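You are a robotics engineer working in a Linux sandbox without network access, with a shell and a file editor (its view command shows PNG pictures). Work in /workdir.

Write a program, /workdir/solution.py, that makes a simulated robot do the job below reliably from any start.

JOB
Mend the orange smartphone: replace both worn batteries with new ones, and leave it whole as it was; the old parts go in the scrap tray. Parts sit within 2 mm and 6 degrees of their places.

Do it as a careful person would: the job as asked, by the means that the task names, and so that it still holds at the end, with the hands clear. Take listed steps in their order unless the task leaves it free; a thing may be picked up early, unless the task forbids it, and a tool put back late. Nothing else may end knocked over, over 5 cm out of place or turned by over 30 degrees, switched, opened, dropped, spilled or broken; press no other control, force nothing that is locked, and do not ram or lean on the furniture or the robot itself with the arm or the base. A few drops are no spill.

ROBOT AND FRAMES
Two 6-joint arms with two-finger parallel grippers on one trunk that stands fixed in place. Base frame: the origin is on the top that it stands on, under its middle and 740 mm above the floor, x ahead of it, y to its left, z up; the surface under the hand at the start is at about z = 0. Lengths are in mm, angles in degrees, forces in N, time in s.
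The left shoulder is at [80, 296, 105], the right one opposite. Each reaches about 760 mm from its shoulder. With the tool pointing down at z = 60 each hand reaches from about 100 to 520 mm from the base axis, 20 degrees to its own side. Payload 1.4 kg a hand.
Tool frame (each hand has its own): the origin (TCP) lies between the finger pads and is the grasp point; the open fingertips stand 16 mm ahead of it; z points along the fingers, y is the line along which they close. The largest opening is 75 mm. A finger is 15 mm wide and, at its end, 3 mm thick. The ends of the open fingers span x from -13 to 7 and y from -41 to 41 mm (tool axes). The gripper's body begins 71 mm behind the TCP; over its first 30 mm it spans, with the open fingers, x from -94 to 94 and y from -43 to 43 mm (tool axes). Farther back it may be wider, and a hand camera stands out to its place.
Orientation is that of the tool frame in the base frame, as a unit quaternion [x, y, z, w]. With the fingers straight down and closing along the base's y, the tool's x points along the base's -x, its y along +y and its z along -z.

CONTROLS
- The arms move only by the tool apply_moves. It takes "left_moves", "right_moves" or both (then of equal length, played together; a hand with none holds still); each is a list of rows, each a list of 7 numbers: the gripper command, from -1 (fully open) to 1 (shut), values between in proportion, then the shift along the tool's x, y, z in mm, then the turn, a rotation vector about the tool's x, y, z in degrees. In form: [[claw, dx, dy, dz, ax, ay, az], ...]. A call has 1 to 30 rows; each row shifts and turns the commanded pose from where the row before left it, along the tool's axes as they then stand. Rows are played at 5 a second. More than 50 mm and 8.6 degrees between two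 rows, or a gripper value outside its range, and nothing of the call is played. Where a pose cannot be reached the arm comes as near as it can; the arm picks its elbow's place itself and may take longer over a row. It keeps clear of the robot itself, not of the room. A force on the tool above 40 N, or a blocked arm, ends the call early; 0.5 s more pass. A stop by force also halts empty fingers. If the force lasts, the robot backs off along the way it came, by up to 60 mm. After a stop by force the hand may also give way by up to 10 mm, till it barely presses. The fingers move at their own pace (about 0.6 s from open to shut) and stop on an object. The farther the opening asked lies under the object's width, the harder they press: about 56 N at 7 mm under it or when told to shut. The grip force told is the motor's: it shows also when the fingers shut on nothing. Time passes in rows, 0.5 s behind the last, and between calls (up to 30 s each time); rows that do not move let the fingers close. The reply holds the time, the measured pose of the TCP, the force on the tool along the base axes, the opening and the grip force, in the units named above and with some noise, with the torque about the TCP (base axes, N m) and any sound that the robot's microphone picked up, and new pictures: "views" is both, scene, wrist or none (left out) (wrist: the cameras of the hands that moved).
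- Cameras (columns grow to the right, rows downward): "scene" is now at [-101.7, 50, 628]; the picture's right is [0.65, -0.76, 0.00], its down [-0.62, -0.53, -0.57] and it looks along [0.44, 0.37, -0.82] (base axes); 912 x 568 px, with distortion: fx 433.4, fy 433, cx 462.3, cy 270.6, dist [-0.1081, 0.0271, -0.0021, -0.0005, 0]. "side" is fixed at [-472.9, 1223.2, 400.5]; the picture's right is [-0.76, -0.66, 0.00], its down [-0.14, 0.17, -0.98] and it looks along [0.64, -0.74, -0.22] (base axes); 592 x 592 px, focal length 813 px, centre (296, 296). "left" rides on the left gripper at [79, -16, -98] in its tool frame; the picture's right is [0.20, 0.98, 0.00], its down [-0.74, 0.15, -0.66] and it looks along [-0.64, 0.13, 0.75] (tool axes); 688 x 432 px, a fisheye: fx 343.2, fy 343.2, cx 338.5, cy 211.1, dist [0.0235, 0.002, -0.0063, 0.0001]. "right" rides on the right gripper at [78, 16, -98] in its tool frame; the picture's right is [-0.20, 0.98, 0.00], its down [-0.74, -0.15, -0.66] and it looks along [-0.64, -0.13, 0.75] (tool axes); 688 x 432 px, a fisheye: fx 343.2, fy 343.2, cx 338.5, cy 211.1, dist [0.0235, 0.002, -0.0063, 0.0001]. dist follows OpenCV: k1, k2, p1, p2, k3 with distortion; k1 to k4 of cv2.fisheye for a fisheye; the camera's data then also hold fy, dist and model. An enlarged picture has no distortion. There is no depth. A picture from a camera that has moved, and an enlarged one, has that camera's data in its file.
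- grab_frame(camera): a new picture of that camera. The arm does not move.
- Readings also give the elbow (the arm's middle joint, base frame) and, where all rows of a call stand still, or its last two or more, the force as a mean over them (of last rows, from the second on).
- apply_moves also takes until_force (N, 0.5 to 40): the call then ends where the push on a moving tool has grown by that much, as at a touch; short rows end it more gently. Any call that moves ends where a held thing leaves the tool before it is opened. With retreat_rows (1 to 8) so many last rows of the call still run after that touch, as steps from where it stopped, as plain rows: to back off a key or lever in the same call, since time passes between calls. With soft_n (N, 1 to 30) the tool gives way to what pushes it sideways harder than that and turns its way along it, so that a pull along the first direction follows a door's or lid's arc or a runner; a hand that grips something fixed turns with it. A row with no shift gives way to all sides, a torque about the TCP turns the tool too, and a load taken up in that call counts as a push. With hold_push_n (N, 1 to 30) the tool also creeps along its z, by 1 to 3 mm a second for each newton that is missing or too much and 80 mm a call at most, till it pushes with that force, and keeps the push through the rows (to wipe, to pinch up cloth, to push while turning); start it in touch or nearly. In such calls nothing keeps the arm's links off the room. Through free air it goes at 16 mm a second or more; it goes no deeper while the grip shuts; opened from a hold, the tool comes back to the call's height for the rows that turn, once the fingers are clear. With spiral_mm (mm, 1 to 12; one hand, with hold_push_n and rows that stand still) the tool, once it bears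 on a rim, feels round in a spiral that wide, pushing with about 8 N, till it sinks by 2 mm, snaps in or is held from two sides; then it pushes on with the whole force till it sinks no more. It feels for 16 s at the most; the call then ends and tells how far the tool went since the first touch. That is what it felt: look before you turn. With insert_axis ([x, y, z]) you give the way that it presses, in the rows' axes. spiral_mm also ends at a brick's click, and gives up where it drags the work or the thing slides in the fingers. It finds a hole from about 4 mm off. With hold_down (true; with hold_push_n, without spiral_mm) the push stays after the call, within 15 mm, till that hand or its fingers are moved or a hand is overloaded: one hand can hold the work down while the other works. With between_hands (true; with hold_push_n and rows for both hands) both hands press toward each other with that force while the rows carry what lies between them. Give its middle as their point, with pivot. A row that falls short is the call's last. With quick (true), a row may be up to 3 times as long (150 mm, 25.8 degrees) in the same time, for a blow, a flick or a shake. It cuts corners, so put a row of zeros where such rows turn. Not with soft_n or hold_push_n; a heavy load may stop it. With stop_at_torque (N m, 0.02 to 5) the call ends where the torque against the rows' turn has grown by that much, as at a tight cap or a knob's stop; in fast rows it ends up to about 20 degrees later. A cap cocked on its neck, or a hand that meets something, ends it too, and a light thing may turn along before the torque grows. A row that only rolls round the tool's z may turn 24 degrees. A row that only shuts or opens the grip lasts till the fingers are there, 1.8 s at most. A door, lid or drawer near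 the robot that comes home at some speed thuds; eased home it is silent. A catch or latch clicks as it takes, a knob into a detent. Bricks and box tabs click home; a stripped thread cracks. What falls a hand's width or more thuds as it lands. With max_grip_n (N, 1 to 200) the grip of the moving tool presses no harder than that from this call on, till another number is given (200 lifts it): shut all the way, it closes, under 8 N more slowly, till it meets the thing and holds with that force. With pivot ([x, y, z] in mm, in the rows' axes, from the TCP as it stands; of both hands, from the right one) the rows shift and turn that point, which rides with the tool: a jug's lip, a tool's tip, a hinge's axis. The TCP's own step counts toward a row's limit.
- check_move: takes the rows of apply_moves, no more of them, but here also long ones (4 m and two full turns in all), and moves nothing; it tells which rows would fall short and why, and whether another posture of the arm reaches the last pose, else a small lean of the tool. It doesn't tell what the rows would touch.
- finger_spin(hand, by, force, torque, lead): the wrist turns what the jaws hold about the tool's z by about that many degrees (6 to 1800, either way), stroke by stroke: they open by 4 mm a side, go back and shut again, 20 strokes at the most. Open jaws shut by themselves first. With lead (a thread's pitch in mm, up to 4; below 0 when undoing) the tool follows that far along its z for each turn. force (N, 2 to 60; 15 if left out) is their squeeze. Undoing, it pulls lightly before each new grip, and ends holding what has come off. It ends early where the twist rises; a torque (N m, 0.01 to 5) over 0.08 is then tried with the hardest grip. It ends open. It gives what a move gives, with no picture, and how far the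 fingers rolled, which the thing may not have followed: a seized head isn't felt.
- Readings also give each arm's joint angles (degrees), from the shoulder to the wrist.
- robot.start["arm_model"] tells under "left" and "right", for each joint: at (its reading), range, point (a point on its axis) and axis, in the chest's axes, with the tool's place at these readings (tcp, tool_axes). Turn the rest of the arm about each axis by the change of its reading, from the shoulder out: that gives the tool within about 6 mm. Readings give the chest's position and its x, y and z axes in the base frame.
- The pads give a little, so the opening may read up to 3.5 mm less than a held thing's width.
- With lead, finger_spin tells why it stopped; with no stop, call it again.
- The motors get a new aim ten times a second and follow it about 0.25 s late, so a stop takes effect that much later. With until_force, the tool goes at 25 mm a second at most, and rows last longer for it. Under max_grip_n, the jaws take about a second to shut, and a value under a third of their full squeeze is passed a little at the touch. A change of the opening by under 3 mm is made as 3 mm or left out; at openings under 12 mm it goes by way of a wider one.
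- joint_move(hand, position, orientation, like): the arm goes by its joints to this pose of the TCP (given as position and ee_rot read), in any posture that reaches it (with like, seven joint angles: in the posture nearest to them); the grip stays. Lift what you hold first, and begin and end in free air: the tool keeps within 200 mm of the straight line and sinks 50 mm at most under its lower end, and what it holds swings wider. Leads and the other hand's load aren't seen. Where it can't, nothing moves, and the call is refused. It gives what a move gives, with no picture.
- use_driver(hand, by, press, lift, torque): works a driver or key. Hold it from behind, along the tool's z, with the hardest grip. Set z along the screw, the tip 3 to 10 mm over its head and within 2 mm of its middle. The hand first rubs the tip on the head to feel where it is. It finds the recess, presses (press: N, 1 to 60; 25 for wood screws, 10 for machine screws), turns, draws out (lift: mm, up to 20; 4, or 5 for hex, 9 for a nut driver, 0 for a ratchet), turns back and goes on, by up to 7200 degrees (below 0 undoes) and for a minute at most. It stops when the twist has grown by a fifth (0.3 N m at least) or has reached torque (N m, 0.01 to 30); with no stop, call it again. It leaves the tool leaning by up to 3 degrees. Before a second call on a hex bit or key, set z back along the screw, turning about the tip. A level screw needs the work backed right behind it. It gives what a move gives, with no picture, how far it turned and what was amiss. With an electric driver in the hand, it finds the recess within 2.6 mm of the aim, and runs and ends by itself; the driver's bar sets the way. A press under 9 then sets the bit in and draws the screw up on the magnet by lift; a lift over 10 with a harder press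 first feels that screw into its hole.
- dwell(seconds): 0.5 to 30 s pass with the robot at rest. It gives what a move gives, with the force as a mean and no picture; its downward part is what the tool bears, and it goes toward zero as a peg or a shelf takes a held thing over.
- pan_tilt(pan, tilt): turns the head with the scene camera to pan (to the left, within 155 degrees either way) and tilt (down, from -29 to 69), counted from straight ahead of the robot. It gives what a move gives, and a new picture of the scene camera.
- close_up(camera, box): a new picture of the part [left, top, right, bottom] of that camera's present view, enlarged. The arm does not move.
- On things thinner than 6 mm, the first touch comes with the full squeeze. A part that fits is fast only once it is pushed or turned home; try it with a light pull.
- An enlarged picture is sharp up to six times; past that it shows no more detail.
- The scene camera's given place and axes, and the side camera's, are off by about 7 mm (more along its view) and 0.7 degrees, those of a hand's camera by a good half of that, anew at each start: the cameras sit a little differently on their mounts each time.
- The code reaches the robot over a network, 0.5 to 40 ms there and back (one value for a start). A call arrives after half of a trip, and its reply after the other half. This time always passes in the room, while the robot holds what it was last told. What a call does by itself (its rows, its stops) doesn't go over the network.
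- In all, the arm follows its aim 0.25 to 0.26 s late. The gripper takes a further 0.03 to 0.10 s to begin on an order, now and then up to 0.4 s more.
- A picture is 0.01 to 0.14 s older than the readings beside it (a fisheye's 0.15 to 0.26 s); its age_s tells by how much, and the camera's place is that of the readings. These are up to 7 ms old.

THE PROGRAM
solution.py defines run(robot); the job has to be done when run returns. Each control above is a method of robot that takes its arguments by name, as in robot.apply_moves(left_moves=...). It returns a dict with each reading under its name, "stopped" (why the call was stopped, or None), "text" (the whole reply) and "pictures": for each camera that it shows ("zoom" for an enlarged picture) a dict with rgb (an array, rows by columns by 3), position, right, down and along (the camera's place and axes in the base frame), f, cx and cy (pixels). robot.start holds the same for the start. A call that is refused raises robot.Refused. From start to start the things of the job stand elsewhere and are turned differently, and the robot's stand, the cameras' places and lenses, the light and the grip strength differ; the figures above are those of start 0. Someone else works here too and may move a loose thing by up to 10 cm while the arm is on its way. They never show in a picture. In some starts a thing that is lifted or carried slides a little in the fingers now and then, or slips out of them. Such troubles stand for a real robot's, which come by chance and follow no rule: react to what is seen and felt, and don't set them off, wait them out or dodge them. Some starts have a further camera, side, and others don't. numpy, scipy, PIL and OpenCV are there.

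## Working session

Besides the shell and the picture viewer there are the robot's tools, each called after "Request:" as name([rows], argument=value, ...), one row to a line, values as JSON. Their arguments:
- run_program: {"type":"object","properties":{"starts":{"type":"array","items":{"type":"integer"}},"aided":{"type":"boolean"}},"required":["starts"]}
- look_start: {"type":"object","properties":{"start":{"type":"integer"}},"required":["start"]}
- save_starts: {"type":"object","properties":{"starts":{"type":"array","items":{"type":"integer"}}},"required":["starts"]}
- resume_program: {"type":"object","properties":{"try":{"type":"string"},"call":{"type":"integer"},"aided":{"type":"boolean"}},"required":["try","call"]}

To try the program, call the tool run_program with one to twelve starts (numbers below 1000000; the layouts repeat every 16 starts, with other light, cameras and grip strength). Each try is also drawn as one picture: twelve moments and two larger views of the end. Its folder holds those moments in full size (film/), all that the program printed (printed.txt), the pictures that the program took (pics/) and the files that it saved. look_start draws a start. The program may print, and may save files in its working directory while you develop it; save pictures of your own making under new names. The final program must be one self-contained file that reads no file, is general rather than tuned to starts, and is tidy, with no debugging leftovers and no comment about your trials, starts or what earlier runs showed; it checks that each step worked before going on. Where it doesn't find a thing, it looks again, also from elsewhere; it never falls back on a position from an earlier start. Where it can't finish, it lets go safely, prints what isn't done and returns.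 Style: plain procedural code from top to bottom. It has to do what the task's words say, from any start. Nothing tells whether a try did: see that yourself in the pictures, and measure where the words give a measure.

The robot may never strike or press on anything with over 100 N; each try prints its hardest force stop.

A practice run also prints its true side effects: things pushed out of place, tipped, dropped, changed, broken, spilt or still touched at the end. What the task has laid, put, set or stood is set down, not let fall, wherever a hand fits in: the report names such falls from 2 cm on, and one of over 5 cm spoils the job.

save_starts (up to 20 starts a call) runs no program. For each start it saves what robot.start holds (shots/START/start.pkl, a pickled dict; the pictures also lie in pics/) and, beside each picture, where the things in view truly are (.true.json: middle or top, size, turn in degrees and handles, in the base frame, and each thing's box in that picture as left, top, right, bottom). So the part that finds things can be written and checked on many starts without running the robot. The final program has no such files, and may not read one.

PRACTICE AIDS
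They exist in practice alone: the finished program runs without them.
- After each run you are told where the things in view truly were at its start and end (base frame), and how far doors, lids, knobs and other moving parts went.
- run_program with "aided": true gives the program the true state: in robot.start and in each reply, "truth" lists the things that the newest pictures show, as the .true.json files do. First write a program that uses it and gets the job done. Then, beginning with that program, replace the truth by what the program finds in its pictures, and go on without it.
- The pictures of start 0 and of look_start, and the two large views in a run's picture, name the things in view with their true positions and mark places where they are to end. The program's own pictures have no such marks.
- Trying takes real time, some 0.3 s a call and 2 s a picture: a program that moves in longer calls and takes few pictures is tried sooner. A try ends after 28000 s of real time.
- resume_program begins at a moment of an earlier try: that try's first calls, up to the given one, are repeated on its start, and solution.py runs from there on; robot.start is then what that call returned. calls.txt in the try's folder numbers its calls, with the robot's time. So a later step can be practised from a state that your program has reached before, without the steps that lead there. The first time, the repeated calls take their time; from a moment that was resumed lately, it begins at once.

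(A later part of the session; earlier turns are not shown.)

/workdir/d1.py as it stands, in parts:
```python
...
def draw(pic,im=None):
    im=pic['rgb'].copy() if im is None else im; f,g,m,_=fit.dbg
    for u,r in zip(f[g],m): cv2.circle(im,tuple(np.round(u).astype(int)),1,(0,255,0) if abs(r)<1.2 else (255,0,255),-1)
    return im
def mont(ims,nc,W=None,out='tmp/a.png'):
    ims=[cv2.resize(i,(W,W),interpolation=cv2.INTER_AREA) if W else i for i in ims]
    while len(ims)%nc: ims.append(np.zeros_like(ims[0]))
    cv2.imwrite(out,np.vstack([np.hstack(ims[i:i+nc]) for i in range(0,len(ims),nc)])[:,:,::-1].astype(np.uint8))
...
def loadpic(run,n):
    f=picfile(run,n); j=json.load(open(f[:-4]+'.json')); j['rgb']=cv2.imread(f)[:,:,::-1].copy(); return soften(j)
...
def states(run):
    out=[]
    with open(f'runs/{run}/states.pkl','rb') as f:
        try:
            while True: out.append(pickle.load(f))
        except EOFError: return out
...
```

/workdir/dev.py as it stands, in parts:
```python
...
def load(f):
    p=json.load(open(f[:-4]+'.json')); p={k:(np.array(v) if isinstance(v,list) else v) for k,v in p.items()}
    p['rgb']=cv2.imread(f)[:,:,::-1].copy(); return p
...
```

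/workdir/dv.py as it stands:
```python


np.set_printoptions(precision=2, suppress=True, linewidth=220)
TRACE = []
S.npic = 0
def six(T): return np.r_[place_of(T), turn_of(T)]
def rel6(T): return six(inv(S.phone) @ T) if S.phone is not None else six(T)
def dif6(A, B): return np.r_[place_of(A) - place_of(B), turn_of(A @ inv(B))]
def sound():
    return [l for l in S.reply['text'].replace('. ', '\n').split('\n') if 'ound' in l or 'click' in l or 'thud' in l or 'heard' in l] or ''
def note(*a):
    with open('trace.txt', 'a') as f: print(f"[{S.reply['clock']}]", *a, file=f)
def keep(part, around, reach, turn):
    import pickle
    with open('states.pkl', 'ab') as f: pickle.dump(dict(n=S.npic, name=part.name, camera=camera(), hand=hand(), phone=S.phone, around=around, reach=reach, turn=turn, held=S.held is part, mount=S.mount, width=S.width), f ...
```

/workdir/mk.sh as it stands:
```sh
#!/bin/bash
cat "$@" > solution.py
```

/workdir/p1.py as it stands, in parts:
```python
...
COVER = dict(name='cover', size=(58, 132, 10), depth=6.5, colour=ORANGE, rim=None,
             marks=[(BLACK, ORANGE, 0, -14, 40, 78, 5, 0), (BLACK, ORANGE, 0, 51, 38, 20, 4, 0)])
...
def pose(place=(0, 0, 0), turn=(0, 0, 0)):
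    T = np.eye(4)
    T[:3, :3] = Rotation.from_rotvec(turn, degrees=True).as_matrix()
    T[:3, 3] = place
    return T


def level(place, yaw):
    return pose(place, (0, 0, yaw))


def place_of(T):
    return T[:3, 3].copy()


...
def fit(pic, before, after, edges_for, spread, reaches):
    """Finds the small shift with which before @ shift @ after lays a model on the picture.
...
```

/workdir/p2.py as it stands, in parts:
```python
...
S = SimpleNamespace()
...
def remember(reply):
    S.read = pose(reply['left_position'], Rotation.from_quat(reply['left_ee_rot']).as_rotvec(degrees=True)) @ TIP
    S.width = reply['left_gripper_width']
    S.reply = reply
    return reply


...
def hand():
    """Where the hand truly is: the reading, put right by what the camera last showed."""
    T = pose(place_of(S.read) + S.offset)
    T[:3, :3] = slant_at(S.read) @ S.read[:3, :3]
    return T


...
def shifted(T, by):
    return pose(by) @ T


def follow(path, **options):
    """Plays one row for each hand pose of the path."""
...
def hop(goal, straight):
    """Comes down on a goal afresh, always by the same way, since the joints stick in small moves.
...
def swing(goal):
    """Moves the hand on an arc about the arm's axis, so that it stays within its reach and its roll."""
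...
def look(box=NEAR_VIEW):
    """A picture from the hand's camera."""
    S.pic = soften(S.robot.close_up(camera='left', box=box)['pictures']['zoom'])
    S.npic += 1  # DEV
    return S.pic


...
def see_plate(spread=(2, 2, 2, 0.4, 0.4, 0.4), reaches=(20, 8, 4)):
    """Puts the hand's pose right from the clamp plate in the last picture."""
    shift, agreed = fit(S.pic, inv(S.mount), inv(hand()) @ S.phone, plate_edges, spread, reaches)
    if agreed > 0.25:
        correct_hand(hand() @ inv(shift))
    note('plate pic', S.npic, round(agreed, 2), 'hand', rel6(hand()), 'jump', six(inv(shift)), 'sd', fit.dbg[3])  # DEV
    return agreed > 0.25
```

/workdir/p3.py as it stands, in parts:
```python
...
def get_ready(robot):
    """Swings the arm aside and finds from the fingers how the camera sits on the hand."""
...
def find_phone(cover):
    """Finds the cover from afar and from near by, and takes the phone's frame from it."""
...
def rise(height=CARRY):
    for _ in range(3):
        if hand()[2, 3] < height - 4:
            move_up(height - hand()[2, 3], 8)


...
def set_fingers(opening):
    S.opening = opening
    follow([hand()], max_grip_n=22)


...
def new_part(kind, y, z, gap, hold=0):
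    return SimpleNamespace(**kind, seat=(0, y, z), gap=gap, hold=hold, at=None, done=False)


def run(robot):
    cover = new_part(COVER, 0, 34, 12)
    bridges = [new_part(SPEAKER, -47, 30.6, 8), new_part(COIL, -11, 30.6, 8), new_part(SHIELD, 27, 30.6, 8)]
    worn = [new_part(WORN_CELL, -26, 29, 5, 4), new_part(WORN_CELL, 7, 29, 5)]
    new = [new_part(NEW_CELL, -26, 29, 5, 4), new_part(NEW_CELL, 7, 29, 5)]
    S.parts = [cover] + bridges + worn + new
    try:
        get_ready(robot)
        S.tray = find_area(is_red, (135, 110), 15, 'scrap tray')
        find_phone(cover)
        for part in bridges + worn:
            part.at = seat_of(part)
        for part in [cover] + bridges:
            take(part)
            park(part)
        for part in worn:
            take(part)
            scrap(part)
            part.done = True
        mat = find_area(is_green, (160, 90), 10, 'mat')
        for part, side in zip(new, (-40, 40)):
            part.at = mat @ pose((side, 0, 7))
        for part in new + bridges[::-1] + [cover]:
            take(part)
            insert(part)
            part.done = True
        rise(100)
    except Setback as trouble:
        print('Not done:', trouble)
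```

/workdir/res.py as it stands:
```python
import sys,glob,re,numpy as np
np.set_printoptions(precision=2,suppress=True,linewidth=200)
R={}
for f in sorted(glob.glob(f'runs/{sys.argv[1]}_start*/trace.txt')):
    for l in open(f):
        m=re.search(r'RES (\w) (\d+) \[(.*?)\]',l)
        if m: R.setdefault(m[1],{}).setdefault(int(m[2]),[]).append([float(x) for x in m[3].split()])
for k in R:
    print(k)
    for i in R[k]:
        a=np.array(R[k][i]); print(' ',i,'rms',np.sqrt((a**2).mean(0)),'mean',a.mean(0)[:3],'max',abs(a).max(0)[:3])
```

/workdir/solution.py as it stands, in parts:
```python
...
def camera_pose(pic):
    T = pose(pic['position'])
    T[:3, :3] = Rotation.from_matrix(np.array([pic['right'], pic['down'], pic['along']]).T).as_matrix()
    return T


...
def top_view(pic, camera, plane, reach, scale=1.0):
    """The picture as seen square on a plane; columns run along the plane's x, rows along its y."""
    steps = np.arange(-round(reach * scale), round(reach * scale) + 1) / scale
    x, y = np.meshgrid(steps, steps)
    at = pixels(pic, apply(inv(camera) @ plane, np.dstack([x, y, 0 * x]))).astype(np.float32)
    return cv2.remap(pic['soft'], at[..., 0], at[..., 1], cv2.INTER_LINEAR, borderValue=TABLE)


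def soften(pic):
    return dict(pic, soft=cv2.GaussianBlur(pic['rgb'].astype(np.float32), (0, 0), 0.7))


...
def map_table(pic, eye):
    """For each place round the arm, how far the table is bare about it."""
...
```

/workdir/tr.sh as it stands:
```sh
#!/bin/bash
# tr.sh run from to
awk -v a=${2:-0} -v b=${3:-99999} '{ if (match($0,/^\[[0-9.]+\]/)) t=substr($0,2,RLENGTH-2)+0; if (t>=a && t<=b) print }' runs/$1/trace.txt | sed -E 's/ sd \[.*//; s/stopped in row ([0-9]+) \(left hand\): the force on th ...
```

```bash
cd /workdir && ./tr.sh 015_start3 | grep "plate pic" | cut -c1-150 | awk 'NR%2==0' | head -40; cat > t20.py <<'E'
from d1 import *
run='015_start3'
sts={s['n']:s for s in states(run)}
ims=[]
for n in (58,71,72,74):
    st=sts[n]; pic=loadpic(run,n)
    sh,a=fit(pic,inv(st['mount']),inv(st['hand'])@st['phone'],plate_edges,(2,2,2,.4,.4,.4),(4,))
    im=draw(pic); cv2.putText(im,f'{n} {a:.2f}',(5,20),0,.6,(255,255,0),2); ims.append(im)
mont(ims,2)
E
python t20.py
```

```text
[18.1] plate pic 3 0.82 hand [-4.01 -3.71 56.05 0.06 0.84 -0.86] jump [-2.23 -3.04 -0.9 -0.01 0.53 -0.57]
[22.3] plate pic 5 0.7 hand [1.38 -0.13 37.48 0.19 -0.33 -0.12] jump [1.21 0.21 -0.39 0.07 -0.14 -0.17]
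[26.5] plate pic 7 0.6 hand [-0.97 0.67 26.25 0.03 -0.2 -0.06] jump [-0.81 0.19 1.2 -0.1 0.12 0.02]
[31.0] plate pic 9 0.64 hand [0.11 0.25 28.15 0.16 -0.48 0.03] jump [-0.06 -0.02 -0.07 -0.12 -0.08 -0.13]
[35.7] plate pic 11 0.32 hand [0.2 0.16 47.37 0.04 -0.1 0.02] jump [0.43 0.4 -1.15 0.01 -0.05 0.16]
[55.2] plate pic 15 0.73 hand [3.17 -46.3 37.47 -0.33 -0.03 0.26] jump [0.78 -0.47 0.35 0.05 0.12 0.13]
[58.8] plate pic 17 0.64 hand [1.13 -47.11 24.64 -0.97 0.15 0.23] jump [-0.18 0.41 -0.38 -0.01 0.1 0.04]
[63.3] plate pic 19 0.67 hand [0.06 -47.07 25.41 -0.81 0.07 -0.28] jump [-0.08 0.13 0.12 0. 0.01 -0.]
[68.0] plate pic 21 0.69 hand [-0.81 -47.13 46.89 -1.03 0.45 -0.26] jump [0.25 -0.6 -1.23 -0.09 -0.28 -0.15]
[86.9] plate pic 25 0.67 hand [0.55 -10.28 38.39 -0.06 -0.45 0.26] jump [-0.89 1.56 0.78 -0.03 0.21 0.6]
[90.0] plate pic 27 0.66 hand [0.14 -11.73 33.88 0.42 -0.02 0.07] jump [-0.1 -0.08 -0.48 0.03 -0.06 -0.18]
[94.2] plate pic 29 0.56 hand [-0.13 -9.65 25.4 0.55 -0.38 -0.06] jump [-0.95 -0.07 0.49 0.03 0.03 -0.03]
[98.7] plate pic 31 0.64 hand [-1.18 -9.93 45.48 0.35 0.14 -0.11] jump [-0.01 0.33 -0.61 -0.01 -0.04 0.08]
[119.8] plate pic 35 0.47 hand [-1.98 28.44 37.31 0.11 -0.28 0.18] jump [0.16 -0.65 0.04 -0.05 0.09 0.13]
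[123.3] plate pic 37 0.43 hand [-0.03 25.51 25.53 0.26 0.01 -0.48] jump [-0.16 -0.18 -0.69 -0.13 -0.11 -0.17]
[128.0] plate pic 39 0.44 hand [-1.2 25.45 45.88 0. 0.59 -0.36] jump [-0.11 0.31 -1.94 -0.05 -0.09 0.05]
[149.4] plate pic 43 0.67 hand [1.62 -18.61 37.27 -0.91 -0.63 0.64] jump [-0.78 2.6 0.86 -0.22 -0.06 0.73]
[152.9] plate pic 45 0.6 hand [-0.61 -23.18 27.29 -1.31 -0.17 0.02] jump [0.02 -0.5 -0.18 0.02 -0.04 -0.07]
[156.8] plate pic 47 0.61 hand [0.74 -23.2 27.18 -1.75 -0.47 -0.31] jump [0.11 -0.39 -0.05 -0.03 -0.07 -0.04]
[160.4] plate pic 49 0.6 hand [0.21 -23.4 27.42 -1.98 -0.6 0.11] jump [-0.17 0.65 0.1 -0.01 -0.12 0.21]
[183.8] plate pic 56 0.56 hand [-0.02 4.46 56.88 0.08 -0. -0.6] jump [-0.64 -0.56 0.89 0.16 0.19 -0.34]
[188.3] plate pic 58 0.45 hand [0.32 7.49 25.88 -1.03 -0.04 0.38] jump [0.28 -0.36 -0.6 0.04 0.09 -0.01]
[192.3] plate pic 60 0.49 hand [-2.29 7.08 46.73 -1.22 0.35 0.21] jump [0.19 0.88 -0.78 0.02 -0.14 0.05]
[231.9] plate pic 72 0.41 hand [-1.58 -21.67 33.62 0.23 0.08 -0.14] jump [0.06 3.02 0.93 0.42 -0.1 -0.16]
[235.5] plate pic 74 0.36 hand [0.95 -23.58 28.97 -0.51 0.14 -0.39] jump [-0.22 -0.41 0.45 0.05 -0.07 0.06]
[239.7] plate pic 76 0.37 hand [0.87 -23.47 28.91 0.1 -0.36 -0.31] jump [0.42 0.52 0.08 0. -0.03 0.12]
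[243.4] plate pic 78 0.39 hand [-0.3 -22.95 29.36 0.58 0.47 0.11] jump [0.06 0.4 -1. -0.1 -0. 0.09]
[247.8] plate pic 80 0.38 hand [-0.62 -24.18 31.21 0.64 0.35 0.2] jump [0.72 -0.23 0.31 0.07 0.01 -0.]
[252.1] plate pic 82 0.39 hand [1.78 -22.35 32.88 1.56 0.37 0.37] jump [0.67 -0.47 1. 0.03 -0.13 -0.16]
[255.6] plate pic 84 0.38 hand [-0.76 -24.66 28.87 1.48 0.21 -0.19] jump [-0.03 -0.45 0.32 0.1 -0.01 -0.06]
```

View /workdir/tmp/a.png

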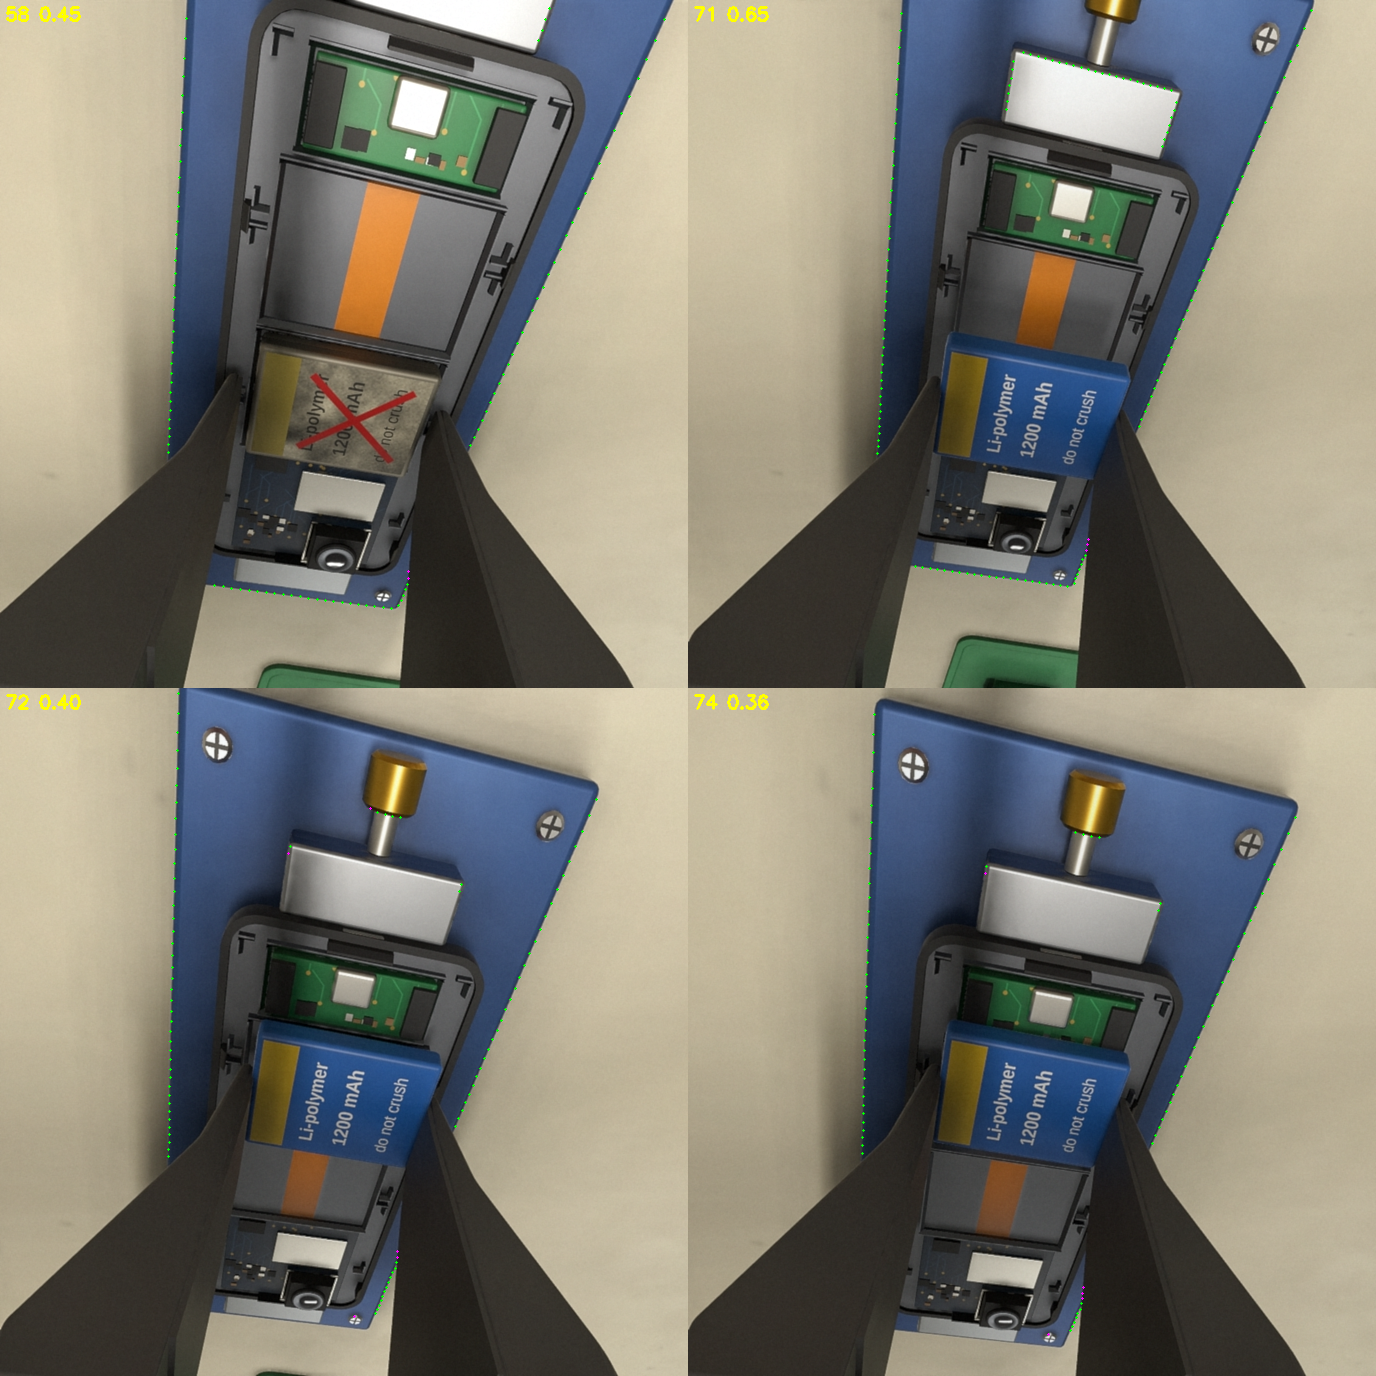

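```bash
cd /workdir && python - <<'E'
s=open('p3.py').read()
open('p3x.py','w').write(s[:s.index('def run(')])
E
cat > e6.py <<'E'
def run(robot):
    cover = new_part(COVER, 0, 34, 12)
    S.parts = [cover]
    get_ready(robot)
    find_phone(cover)
    goal = S.phone @ pose((0, -11, 44))
    def watch(tag):
        r0 = S.read
        out = []
        for i in range(4):
            remember(robot.dwell(seconds=0.5))
            out.append(dif6(S.read, r0)[:3])
        note('SETTLE', tag, *out)
    for rep in range(3):
        swing(S.phone @ pose((-60, (-150, 150, -100)[rep], 55)))
        swing(shifted(goal, (0, 0, 16)))
        watch('swing')
        look(); see_plate()
        for i in range(6):
            hop(goal, 0)
            watch('hop')
            look(); see_plate()
            note('RES', 'A', i, dif6(hand(), goal))
        for i in range(4):
            hop(shifted(goal, (0, 0, -6)), 6)
            watch('hop6')
            look(); see_plate()
            note('RES', 'B', i, dif6(hand(), shifted(goal, (0, 0, -6))))
        r0 = S.read
        set_fingers(60 + 5 * rep)
        note('SETTLE fingers', dif6(S.read, r0))
        rise(55)
E
./mk.sh p1.py p2.py dv.py p3x.py e6.py
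```

```text
(no output)
```

Request:
run_program(starts=[3,0])

```text
start 3: the program ran to its end; ended at 221 s after 216 calls; force stops 0; side effects: none; picture: runs/016_start3/film.png
truly, at the start (base frame, mm): blue battery middle [281.0, 550.0, 14.0], turned -93.0 degrees; blue battery middle [201.0, 554.0, 14.0], turned -93.0 degrees; phone cover middle [319.0, 348.0, 29.0], turned -90.0 degrees; scrap tray top [349.0, 163.0, 4.0], turned -90.0 degrees; power bank cover middle [404.0, -188.0, 10.0], turned -90.0 degrees; orange phone leaflet middle [559.0, 286.0, 133.0], turned -87.0 degrees; black work mat middle [354.0, -188.0, 2.0], turned -90.0 degrees; scrap tray middle [349.0, 163.0, 11.0], turned -90.0 degrees; power bank case middle [312.0, -188.0, 10.0], turned -90.0 degrees; power bank leaflet middle [583.0, -188.0, 133.0], turned -90.0 degrees; charge display middle [389.0, -8.0, 14.0], turned -90.0 degrees; small parts mat middle [349.0, -8.0, 5.0], turned -90.0 degrees; charger board middle [315.0, -8.0, 14.0], turned -90.0 degrees; green parts mat middle [241.0, 552.0, 5.0], turned -93.0 degrees
truly, at the end (base frame, mm): blue battery middle [281.0, 550.0, 14.0], turned -93.0 degrees; blue battery middle [201.0, 554.0, 14.0], turned -93.0 degrees; phone cover middle [319.0, 348.0, 29.0], turned -90.0 degrees; scrap tray top [349.0, 163.0, 4.0], turned -90.0 degrees; power bank cover middle [404.0, -188.0, 10.0], turned -90.0 degrees; black work mat middle [354.0, -188.0, 2.0], turned -90.0 degrees; power bank case middle [312.0, -188.0, 10.0], turned -90.0 degrees; scrap tray middle [349.0, 163.0, 11.0], turned -90.0 degrees; power bank leaflet middle [583.0, -188.0, 133.0], turned -90.0 degrees; green parts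 mat middle [241.0, 552.0, 5.0], turned -93.0 degrees; orange phone leaflet middle [559.0, 286.0, 133.0], turned -87.0 degrees; charge display middle [389.0, -8.0, 14.0], turned -90.0 degrees; small parts mat middle [349.0, -8.0, 5.0], turned -90.0 degrees; charger board middle [315.0, -8.0, 14.0], turned -90.0 degrees

start 0: the program ran to its end; ended at 222 s after 214 calls; force stops 0; side effects: none; picture: runs/016_start0/film.png
truly, at the start (base frame, mm): blue battery middle [269.0, 522.0, 14.0], turned -75.0 degrees; blue battery middle [191.0, 501.0, 14.0], turned -75.0 degrees; phone cover middle [269.0, 348.0, 29.0], turned -90.0 degrees; scrap tray top [299.0, 163.0, 4.0], turned -90.0 degrees; power bank cover middle [354.0, -188.0, 10.0], turned -90.0 degrees; scrap tray middle [299.0, 163.0, 11.0], turned -90.0 degrees; power bank leaflet middle [533.0, -188.0, 133.0], turned -90.0 degrees; black work mat middle [304.0, -188.0, 2.0], turned -90.0 degrees; power bank case middle [262.0, -188.0, 10.0], turned -90.0 degrees; orange phone leaflet middle [488.0, 445.0, 133.0], turned -91.0 degrees; charge display middle [339.0, -8.0, 14.0], turned -90.0 degrees; small parts mat middle [299.0, -8.0, 5.0], turned -90.0 degrees; charger board middle [265.0, -8.0, 14.0], turned -90.0 degrees; green parts mat middle [230.0, 511.0, 5.0], turned -75.0 degrees
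truly, at the end (base frame, mm): blue battery middle [269.0, 522.0, 14.0], turned -75.0 degrees; blue battery middle [191.0, 501.0, 14.0], turned -75.0 degrees; phone cover middle [269.0, 348.0, 29.0], turned -90.0 degrees; scrap tray top [299.0, 163.0, 4.0], turned -90.0 degrees; power bank cover middle [354.0, -188.0, 10.0], turned -90.0 degrees; power bank leaflet middle [533.0, -188.0, 133.0], turned -90.0 degrees; black work mat middle [304.0, -188.0, 2.0], turned -90.0 degrees; scrap tray middle [299.0, 163.0, 11.0], turned -90.0 degrees; green parts mat middle [230.0, 511.0, 5.0], turned -75.0 degrees; power bank case middle [262.0, -188.0, 10.0], turned -90.0 degrees; orange phone leaflet middle [488.0, 445.0, 133.0], turned -91.0 degrees; charge display middle [339.0, -8.0, 14.0], turned -90.0 degrees; small parts mat middle [299.0, -8.0, 5.0], turned -90.0 degrees; charger board middle [265.0, -8.0, 14.0], turned -90.0 degrees
```

```bash
cd /workdir && ./tr.sh 016_start3 | grep "SETTLE\|RES" | head -70; python res.py 016
```

```text
[25.1] SETTLE swing [0.1 -0.15 0.1] [0.1 -0.05 0.1] [0.12 -0.02 0.2] [0.12 -0.02 0.2]
[30.7] SETTLE hop [-0.02 -0.08 -0.] [-0.12 0.02 -0.] [-0.12 0.02 -0.] [-0.12 0.02 -0.]
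[30.7] RES A 0 [0.82 0.78 0.53 0.13 0.22 -0.22]
[36.3] SETTLE hop [0. -0.2 -0.1] [-0.02 -0.22 -0.1] [-0.12 -0.22 -0.1] [-0.12 -0.22 -0.2]
[36.3] RES A 1 [1.32 -0.89 -0.74 0.16 -0.19 0.2]
[41.6] SETTLE hop [-0.1 -0.1 0.] [-0.1 -0.1 0.] [-0.2 -0.1 0.] [-0.2 -0.1 0.]
[41.6] RES A 2 [0.59 -0.77 1.28 0.04 -0.23 0.06]
[47.0] SETTLE hop [-0.1 0. 0.] [-0.1 0. 0.] [-0.2 0. 0.] [-0.2 0. 0.]
[47.0] RES A 3 [-0.78 0.31 -0.57 -0.1 0.06 0.05]
[52.6] SETTLE hop [0.08 -0.18 -0.] [0.08 -0.18 -0.] [-0.02 -0.18 -0.1] [-0.02 -0.18 -0.1]
[52.6] RES A 4 [-0.38 0.04 -0.73 -0.09 0.07 0.17]
[58.3] SETTLE hop [0. 0.3 -0.6] [0. 0.3 -0.6] [0. 0.3 -0.6] [0. 0.3 -0.6]
[58.3] RES A 5 [-0.52 0.1 -1.48 -0.14 0.17 -0.13]
[64.5] SETTLE hop6 [-0.1 -0.1 0.] [-0.1 -0.1 0.] [-0.12 -0.08 -0.] [-0.22 -0.08 -0.1]
[64.5] RES B 0 [0.59 -0.39 1.25 -0.05 -0.07 -0.09]
[70.4] SETTLE hop6 [-0.1 0. 0.] [-0.1 0. -0.1] [-0.1 0. -0.1] [-0.2 0. -0.1]
[70.4] RES B 1 [0.93 -0.37 0.08 -0.09 0.11 -0.1]
[76.4] SETTLE hop6 [-0.55 -0.06 -0.4] [-0.55 -0.06 -0.4] [-0.55 0.14 -0.3] [-0.55 0.14 -0.3]
[76.4] RES B 2 [-1.92 -0.27 -0.42 0.08 -0.18 0.01]
[82.8] SETTLE hop6 [0. -0.2 0.] [-0.1 -0.2 0.] [-0.1 -0.2 -0.1] [-0.12 -0.22 -0.1]
[82.8] RES B 3 [1.78 0.63 0.51 -0.02 0.21 0.18]
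[83.9] SETTLE fingers [-0.48 -0.08 -0.7 0.08 -0.08 0.]
[93.3] SETTLE swing [-0.1 0.05 -0.] [-0.1 0.05 -0.1] [-0.2 0.05 -0.1] [-0.2 -0.05 -0.1]
[99.1] SETTLE hop [-0.12 0.02 -0.] [-0.12 0.02 -0.] [-0.12 0.02 -0.1] [-0.12 0.02 -0.1]
[99.1] RES A 0 [-1.36 -2.43 1.26 0.01 -0.27 -0.01]
[104.5] SETTLE hop [-0.1 0. 0.] [-0.1 0. -0.1] [-0.1 0. -0.1] [-0.2 0. -0.1]
[104.5] RES A 1 [-0.42 -0.59 0.32 0.02 -0.31 -0.11]
[109.8] SETTLE hop [-0.3 0.1 -0.1] [-0.3 0.1 -0.2] [-0.3 0.1 -0.2] [-0.28 0.08 -0.2]
[109.8] RES A 2 [0.04 1.09 0.49 0.03 0.18 -0.07]
[115.4] SETTLE hop [-0.92 0.08 -0.6] [-1.02 0.08 -0.7] [-1.02 0.08 -0.7] [-1.02 0.08 -0.7]
[115.4] RES A 3 [0.77 0.61 -0.41 0.06 0.24 -0.04]
[121.0] SETTLE hop [-0.1 0.1 -0.1] [-0.1 0.1 -0.2] [-0.1 0.1 -0.2] [-0.2 0.1 -0.2]
[121.0] RES A 4 [-0.34 -0.32 -0.46 0.06 0.13 0.03]
[126.4] SETTLE hop [0. -0.1 0.] [0. -0.1 0.] [0. -0.1 0.] [0. -0.1 0.]
[126.4] RES A 5 [-1.08 0.1 -2.17 0.07 0.01 -0.06]
[132.5] SETTLE hop6 [-0.1 0. 0.] [-0.1 0. 0.] [-0.1 0. -0.1] [-0.2 0. -0.1]
[132.5] RES B 0 [2.44 1. 1.93 0.18 -0.14 0.01]
[138.7] SETTLE hop6 [0. 0. 0.] [0. 0. 0.] [0.18 0.32 -0.5] [0.05 0.1 -0.5]
[138.7] RES B 1 [-2.64 0.13 -0.18 -0.05 0.16 0.02]
[145.1] SETTLE hop6 [0.2 -0.15 -0.] [0.12 -0.18 -0.] [0.12 -0.18 -0.1] [0.12 -0.18 -0.1]
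[145.1] RES B 2 [-0.03 -0.09 0.34 0.06 -0.26 0.1]
[151.1] SETTLE hop6 [0. -0.1 0.] [0. -0.1 0.] [-0.1 -0.1 0.] [-0.1 -0.1 -0.1]
[151.1] RES B 3 [0.72 -0.01 1.11 -0.05 0.26 0.22]
[152.0] SETTLE fingers [-0.5 0.4 -1.2 -0. 0. 0.16]
[160.9] SETTLE swing [0.12 0.18 0.] [0.12 0.18 0.1] [0.22 0.18 0.1] [0.22 0.18 0.1]
[166.5] SETTLE hop [-0.1 0. 0.] [-0.1 0. -0.1] [-0.1 0. -0.1] [-0.1 0. -0.1]
[166.5] RES A 0 [2.05 0.64 3.32 0.18 -0.02 -0.17]
[172.1] SETTLE hop [-0.1 0.1 0.] [-0.1 0.1 -0.1] [-0.1 0.1 -0.1] [-0.1 0.1 -0.1]
[172.1] RES A 1 [0.49 -0.52 -0.75 -0. 0.31 -0.07]
[177.5] SETTLE hop [0.3 -0.1 -0.3] [0.2 -0.1 -0.3] [0.2 -0.1 -0.4] [0.2 -0.1 -0.4]
[177.5] RES A 2 [0.91 0.26 0.73 -0.02 -0.14 -0.03]
[183.1] SETTLE hop [-0.1 0. -0.1] [-0.1 0.1 -0.1] [-0.1 0.1 -0.1] [-0.1 0.1 -0.1]
[183.1] RES A 3 [-1.35 -0.17 -1.06 -0.05 -0.17 0.01]
[188.8] SETTLE hop [-0.82 -0.52 -1.1] [-0.82 -0.52 -1.1] [-0.82 -0.52 -1.1] [-0.87 -0.42 -1.2]
[188.8] RES A 4 [-0.27 0.2 0.64 -0.1 -0.01 0.07]
[194.4] SETTLE hop [-0.05 -0.1 -0.] [-0.12 -0.12 0.] [-0.12 -0.12 0.] [-0.12 -0.12 -0.1]
[194.4] RES A 5 [0.67 0.33 -0.32 -0.07 0.01 0.23]
[200.4] SETTLE hop6 [0. -0.3 0.1] [0. -0.3 0.1] [-0.15 -0.3 -0.] [-0.15 -0.3 -0.]
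[200.4] RES B 0 [-0.05 -0.18 0.87 -0.04 -0.21 -0.01]
[206.3] SETTLE hop6 [0. 0.2 0.] [-0.1 0.2 -0.1] [-0.1 0.2 -0.1] [-0.1 0.2 -0.1]
[206.3] RES B 1 [0.67 0.15 -0.33 0.02 -0.09 -0.01]
[212.7] SETTLE hop6 [-0. -0.4 0.1] [-0. -0.4 0.1] [-0.1 -0.4 -0.] [-0.1 -0.4 -0.]
[212.7] RES B 2 [-0.07 -1.37 0.29 0.07 -0.23 -0.03]
[218.7] SETTLE hop6 [-0.05 -0.1 -0.] [-0.15 -0.1 -0.] [-0.15 -0.1 -0.1] [-0.15 -0.1 -0.1]
[218.7] RES B 3 [-0.24 0.47 0.45 -0.16 0.55 -0.]
[219.7] SETTLE fingers [-0.05 0.2 -0.9 0. -0.16 0.]
A
  0 rms [1.93 1.74 2.02 0.21 0.26 0.17] mean [ 1.01 -0.45  1.83] max [2.99 3.09 3.32]
  1 rms [0.68 0.71 0.47 0.1  0.25 0.11] mean [ 0.35 -0.68 -0.15] max [1.32 0.97 0.75]
  2 rms [0.65 0.6  0.7  0.09 0.14 0.14] mean [0.35 0.15 0.36] max [0.91 1.09 1.28]
  3 rms [0.91 0.35 1.   0.13 0.13 0.08] mean [-0.28 -0.01 -0.17] max [1.35 0.61 1.92]
  4 rms [0.6  0.24 0.94 0.08 0.23 0.1 ] mean [-0.08 -0.11 -0.24] max [0.89 0.43 1.67]
  5 rms [0.67 0.33 1.1  0.1  0.11 0.19] mean [-0.17  0.1  -0.61] max [1.08 0.61 2.17]
B
  0 rms [1.15 0.52 1.23 0.09 0.14 0.15] mean [0.48 0.11 0.4 ] max [2.44 1.   1.93]
  1 rms [1.27 0.23 0.51 0.11 0.12 0.12] mean [ 0.1  -0.08  0.09] max [2.64 0.37 1.18]
  2 rms [0.82 0.6  0.69 0.07 0.16 0.13] mean [-0.46 -0.37  0.04] max [1.92 1.37 1.17]
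  3 rms [0.82 0.46 0.67 0.08 0.27 0.18] mean [ 0.3  -0.02  0.43] max [1.78 0.74 1.11]
```

```bash
cd /workdir && cat > e7.py <<'E'
def run(robot):
    S.robot = robot
    remember(robot.start)
    S.axis = np.array([60., 300.])
    S.offset, S.slant, S.opening, S.held, S.phone = np.zeros(3), np.eye(3), 75, None, None
    def rel(points, **o):
        h = hand()
        follow([shifted(h, p) for p in points], **o)
    modes = dict(
        G=([(0,0,4),(0,-3,8),(0,-1.5,4),(0,0,0),(0,0,0),(0,0,0)], dict(until_force=8)),
        H=([(0,0,4),(0,-3,8),(0,-1.0,3.5),(0,0.7,-1.0),(0,0,1),(0,0,0.99),(0,0,0)][:4]+[(0,0,0),(0,0,0)], dict(until_force=8)),
        I=([(0,0,5),(0,-3,9),(0,-2,6),(0,-0.5,2),(0,1,-2),(0,0,0),(0,0,0)], dict(until_force=8)),
        J=([(0,0,6),(0,-4,13),(0,-4,13),(0,-1.5,5),(0,1,-3),(0,0,0),(0,0,0)], dict()),
        K=([(0,0,6),(0,-4,13),(0,-4,13),(0,-2,6.5),(0,0,0),(0,0,0),(0,0,0)], dict()),
        L=([(0,0,6),(0,-4,14),(0,-4,14),(0,1,6),(0,0,-3),(0,0,0),(0,0,0)], dict()),
        M=([(0,0,6),(0,-4,20),(0,-4,20),(0,1.5,8),(0,0,-5),(0,0,0),(0,0,0)], dict()),
    )
    for x, y in ((269, 330), (319, 400), (369, 350)):
        swing(level((x, y, 75), 0))
        for m, (pts, o) in modes.items():
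            P = []
            for i in range(9):
                rel(pts, **o)
                P.append(place_of(S.read))
            P = np.array(P[1:])
            r0 = S.read
            set_fingers(50 if S.opening > 60 else 70)
            note('REP', m, x, 'sd', P.std(0), 'range', np.ptp(P, axis=0), 'after fingers', dif6(S.read, r0)[:3])
E
./mk.sh p1.py p2.py dv.py p3x.py e7.py
```

```text
(no output)
```

Request:
run_program(starts=[3,0])

```text
start 3: the program ran to its end; ended at 384 s after 213 calls; force stops 0; side effects: none; picture: runs/017_start3/film.png
truly, at the start (base frame, mm): blue battery middle [281.0, 550.0, 14.0], turned -93.0 degrees; blue battery middle [201.0, 554.0, 14.0], turned -93.0 degrees; phone cover middle [319.0, 348.0, 29.0], turned -90.0 degrees; scrap tray top [349.0, 163.0, 4.0], turned -90.0 degrees; power bank cover middle [404.0, -188.0, 10.0], turned -90.0 degrees; orange phone leaflet middle [559.0, 286.0, 133.0], turned -87.0 degrees; black work mat middle [354.0, -188.0, 2.0], turned -90.0 degrees; scrap tray middle [349.0, 163.0, 11.0], turned -90.0 degrees; power bank case middle [312.0, -188.0, 10.0], turned -90.0 degrees; power bank leaflet middle [583.0, -188.0, 133.0], turned -90.0 degrees; charge display middle [389.0, -8.0, 14.0], turned -90.0 degrees; small parts mat middle [349.0, -8.0, 5.0], turned -90.0 degrees; charger board middle [315.0, -8.0, 14.0], turned -90.0 degrees; green parts mat middle [241.0, 552.0, 5.0], turned -93.0 degrees
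truly, at the end (base frame, mm): blue battery middle [281.0, 550.0, 14.0], turned -93.0 degrees; blue battery middle [201.0, 554.0, 14.0], turned -93.0 degrees; phone cover middle [319.0, 348.0, 29.0], turned -90.0 degrees; scrap tray top [349.0, 163.0, 4.0], turned -90.0 degrees; power bank cover middle [404.0, -188.0, 10.0], turned -90.0 degrees; black work mat middle [354.0, -188.0, 2.0], turned -90.0 degrees; power bank case middle [312.0, -188.0, 10.0], turned -90.0 degrees; orange phone leaflet middle [559.0, 286.0, 133.0], turned -87.0 degrees; scrap tray middle [349.0, 163.0, 11.0], turned -90.0 degrees; power bank leaflet middle [583.0, -188.0, 133.0], turned -90.0 degrees; green parts mat middle [241.0, 552.0, 5.0], turned -93.0 degrees; charge display middle [389.0, -8.0, 14.0], turned -90.0 degrees; small parts mat middle [349.0, -8.0, 5.0], turned -90.0 degrees; charger board middle [315.0, -8.0, 14.0], turned -90.0 degrees

start 0: the program ran to its end; ended at 388 s after 213 calls; force stops 0; side effects: none; picture: runs/017_start0/film.png
truly, at the start (base frame, mm): blue battery middle [269.0, 522.0, 14.0], turned -75.0 degrees; blue battery middle [191.0, 501.0, 14.0], turned -75.0 degrees; phone cover middle [269.0, 348.0, 29.0], turned -90.0 degrees; scrap tray top [299.0, 163.0, 4.0], turned -90.0 degrees; power bank cover middle [354.0, -188.0, 10.0], turned -90.0 degrees; scrap tray middle [299.0, 163.0, 11.0], turned -90.0 degrees; power bank leaflet middle [533.0, -188.0, 133.0], turned -90.0 degrees; black work mat middle [304.0, -188.0, 2.0], turned -90.0 degrees; power bank case middle [262.0, -188.0, 10.0], turned -90.0 degrees; orange phone leaflet middle [488.0, 445.0, 133.0], turned -91.0 degrees; charge display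 middle [339.0, -8.0, 14.0], turned -90.0 degrees; small parts mat middle [299.0, -8.0, 5.0], turned -90.0 degrees; charger board middle [265.0, -8.0, 14.0], turned -90.0 degrees; green parts mat middle [230.0, 511.0, 5.0], turned -75.0 degrees
truly, at the end (base frame, mm): blue battery middle [269.0, 522.0, 14.0], turned -75.0 degrees; blue battery middle [191.0, 501.0, 14.0], turned -75.0 degrees; phone cover middle [269.0, 348.0, 29.0], turned -90.0 degrees; scrap tray top [299.0, 163.0, 4.0], turned -90.0 degrees; orange phone leaflet middle [488.0, 445.0, 133.0], turned -91.0 degrees; power bank cover middle [354.0, -188.0, 10.0], turned -90.0 degrees; power bank leaflet middle [533.0, -188.0, 133.0], turned -90.0 degrees; black work mat middle [304.0, -188.0, 2.0], turned -90.0 degrees; power bank case middle [262.0, -188.0, 10.0], turned -90.0 degrees; scrap tray middle [299.0, 163.0, 11.0], turned -90.0 degrees; green parts mat middle [230.0, 511.0, 5.0], turned -75.0 degrees; charge display middle [339.0, -8.0, 14.0], turned -90.0 degrees; small parts mat middle [299.0, -8.0, 5.0], turned -90.0 degrees; charger board middle [265.0, -8.0, 14.0], turned -90.0 degrees
```

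```bash
cd /workdir && (./tr.sh 017_start3; ./tr.sh 017_start0) | grep "REP" | cut -d' ' -f2- | sort -s -k2,2
```

```text
REP G 269
REP G 319
REP G 369
REP G 269
REP G 319
REP G 369
REP H 269
REP H 319
REP H 369
REP H 269
REP H 319
REP H 369
REP I 269
REP I 319
REP I 369
REP I 269
REP I 319
REP I 369
REP J 269
REP J 319
REP J 369
REP J 269
REP J 319
REP J 369
REP K 269
REP K 319
REP K 369
REP K 269
REP K 319
REP K 369
REP L 269
REP L 319
REP L 369
REP L 269
REP L 319
REP L 369
REP M 269
REP M 319
REP M 369
REP M 269
REP M 319
REP M 369
```

```bash
cd /workdir && cat runs/017_start*/trace.txt | grep "REP" | cut -d' ' -f2- | sed -E 's/ +/ /g' | sort -s -k2,2
```

```text
REP G 269 sd [0.3 0.27 0.5 ] range [0.9 0.82 1.5 ] after fingers [-1.39 -0.45 -2.3 ]
REP G 319 sd [0.22 0.19 0.34] range [0.65 0.62 1.1 ] after fingers [-0.07 -0.52 -1.2 ]
REP G 369 sd [0.22 0.13 0.37] range [0.84 0.42 1.1 ] after fingers [-0.6 0.1 -1. ]
REP G 269 sd [0.71 0.37 0.58] range [2.17 1.3 1.7 ] after fingers [-1.35 -0.4 -1.5 ]
REP G 319 sd [0.64 0.41 0.47] range [2.09 1.18 1.6 ] after fingers [-0.17 0.48 -1.2 ]
REP G 369 sd [0.6 0.59 0.63] range [1.69 1.8 1.8 ] after fingers [-0.87 0.12 -0.5 ]
REP H 269 sd [0.31 0.32 0.39] range [0.87 1.1 1.3 ] after fingers [ 0.1 -0.2 0.1]
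REP H 319 sd [0.42 0.2 0.6 ] range [1.22 0.62 2. ] after fingers [-0.84 -0.5 -1.8 ]
REP H 369 sd [0.3 0.2 0.53] range [0.97 0.62 2. ] after fingers [ 0.22 -0.12 0. ]
REP H 269 sd [0.66 0.47 0.57] range [2.17 1.72 2.1 ] after fingers [0. 0. 0.]
REP H 319 sd [0.36 0.43 0.63] range [1.07 1.42 2.1 ] after fingers [-0.32 -0.02 -0.4 ]
REP H 369 sd [0.76 0.44 0.83] range [2.41 1.65 2.3 ] after fingers [-0.52 0.02 -1.3 ]
REP I 269 sd [0.29 0.15 0.22] range [1.02 0.52 0.7 ] after fingers [-0.69 -0.05 -0.5 ]
REP I 319 sd [0.4 0.14 0.37] range [1.22 0.42 1. ] after fingers [-0.1 0.3 0. ]
REP I 369 sd [0.37 0.36 0.46] range [1.27 0.98 1.4 ] after fingers [-0.32 -0.02 -0.6 ]
REP I 269 sd [0.56 0.47 0.61] range [1.57 1.5 1.5 ] after fingers [0.2 0. 0. ]
REP I 319 sd [0.53 0.35 0.59] range [1.84 1.2 2. ] after fingers [ 0.2 -0.2 0. ]
REP I 369 sd [0.64 0.46 0.6 ] range [2.21 1.45 1.9 ] after fingers [-0.42 -0.18 -0.9 ]
REP J 269 sd [0.19 0.26 0.27] range [0.6 0.8 0.8] after fingers [ 0.1 -0.1 -0. ]
REP J 319 sd [0.29 0.34 0.32] range [0.82 1.02 1. ] after fingers [-0.05 -0.5 -1.1 ]
REP J 369 sd [0.26 0.23 0.26] range [0.85 0.6 0.7 ] after fingers [-0.1 0.5 -0.2]
REP J 269 sd [0.63 0.7 0.55] range [2.1 1.92 1.8 ] after fingers [ 0. -0.1 0.1]
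REP J 319 sd [0.55 0.73 0.69] range [1.75 1.8 2.1 ] after fingers [ 0.08 -0.42 -0.5 ]
REP J 369 sd [0.58 0.31 0.41] range [1.64 0.98 1.4 ] after fingers [ 0.22 0.12 -0. ]
REP K 269 sd [0.3 0.29 0.25] range [0.82 0.92 0.8 ] after fingers [-0.51 -0.02 -2.2 ]
REP K 319 sd [0.19 0.11 0.36] range [0.6 0.4 1.2] after fingers [-0.3 0.1 -1.6]
REP K 369 sd [0.3 0.2 0.41] range [0.97 0.7 1.4 ] after fingers [-0.32 0.38 -1.6 ]
REP K 269 sd [0.61 0.7 0.59] range [1.79 1.9 1.9 ] after fingers [-0.55 -0. -1.1 ]
REP K 319 sd [0.42 0.28 0.49] range [1.48 0.92 1.6 ] after fingers [-0.42 0.58 -0.8 ]
REP K 369 sd [0.85 0.42 0.99] range [2.69 1.4 2.8 ] after fingers [-0.92 0.08 -0.3 ]
REP L 269 sd [0.44 0.27 0.19] range [1.52 0.78 0.6 ] after fingers [ 0.1 -0.2 0.1]
REP L 319 sd [0.35 0.31 0.22] range [1.15 1.1 0.6 ] after fingers [ 0.3 0.1 -0.8]
REP L 369 sd [0.27 0.18 0.3 ] range [0.84 0.6 0.8 ] after fingers [-0.47 0.03 -0.1 ]
REP L 269 sd [0.67 0.93 0.64] range [1.62 3. 1.9 ] after fingers [ 0.1 -0.2 -0. ]
REP L 319 sd [0.62 0.49 0.43] range [1.7 1.32 1.5 ] after fingers [-0.25 -0.35 -1.2 ]
REP L 369 sd [0.57 0.46 0.57] range [1.65 1.7 1.8 ] after fingers [-1.12 -0.22 -1.2 ]
REP M 269 sd [0.25 0.23 0.28] range [0.9 0.7 1. ] after fingers [-0.5 0.05 0.1 ]
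REP M 319 sd [0.27 0.32 0.14] range [0.78 1.1 0.5 ] after fingers [ 0.2 -0. -0.1]
REP M 369 sd [0.38 0.45 0.49] range [1.19 1.52 1.6 ] after fingers [-0.27 0.08 -1.2 ]
REP M 269 sd [0.43 0.53 0.41] range [1.4 1.9 1.2] after fingers [ 0.1 -0.1 -0. ]
REP M 319 sd [0.64 0.77 0.8 ] range [1.9 2.4 2.7] after fingers [-0.15 0.4 -0. ]
REP M 369 sd [1.17 0.76 1.09] range [3.45 2.65 3. ] after fingers [-0.17 0.08 -1. ]
```

```bash
cd /workdir && ls runs/015_start0/pics | head; ls runs | tr '\n' ' '; cat > t21.py <<'E'
from d1 import *
import solution as so
ims=[]
for run in ('015_start0','015_start3'):
    f=sorted(glob.glob(f'runs/{run}/pics/*_scene.png'))[-1 if run.endswith('0') else 2]
    j=json.load(open(f[:-4]+'.json')); j['rgb']=cv2.imread(f)[:,:,::-1].copy(); pic=soften(j)
    so.S.axis=np.array([60.,300.])
    room=so.map_table(pic,camera_pose(pic))
    v=top_view(pic,camera_pose(pic),pose((60,300,0)),400)
    v[room<1]*=0.5
    for r in (185,310): cv2.circle(v,(400,400),r,(255,0,255),1)
    ims.append(v[::-1])
mont(ims,2)
E
python t21.py
```

```text
000_left.json
000_left.png
000_right.json
000_right.png
000_scene.json
000_scene.png
000_side.json
000_side.png
005_zoom.json
005_zoom.png
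002_start1 003_start3 004_start3 005_start3 006_start3 007_start18 007_start21 007_start3 008_start3 009_start0 009_start1 009_start10 009_start11 009_start12 009_start2 009_start4 009_start5 009_start6 009_start7 009_start8 009_start9 010_start0 010_start10 010_start6 010_start8 011_start0 011_start3 012_start0 012_start3 013_start3 014_start0 014_start3 014_start5 014_start6 014_start7 014_start8 015_start0 015_start3 016_start0 016_start3 017_start0 017_start3 
```

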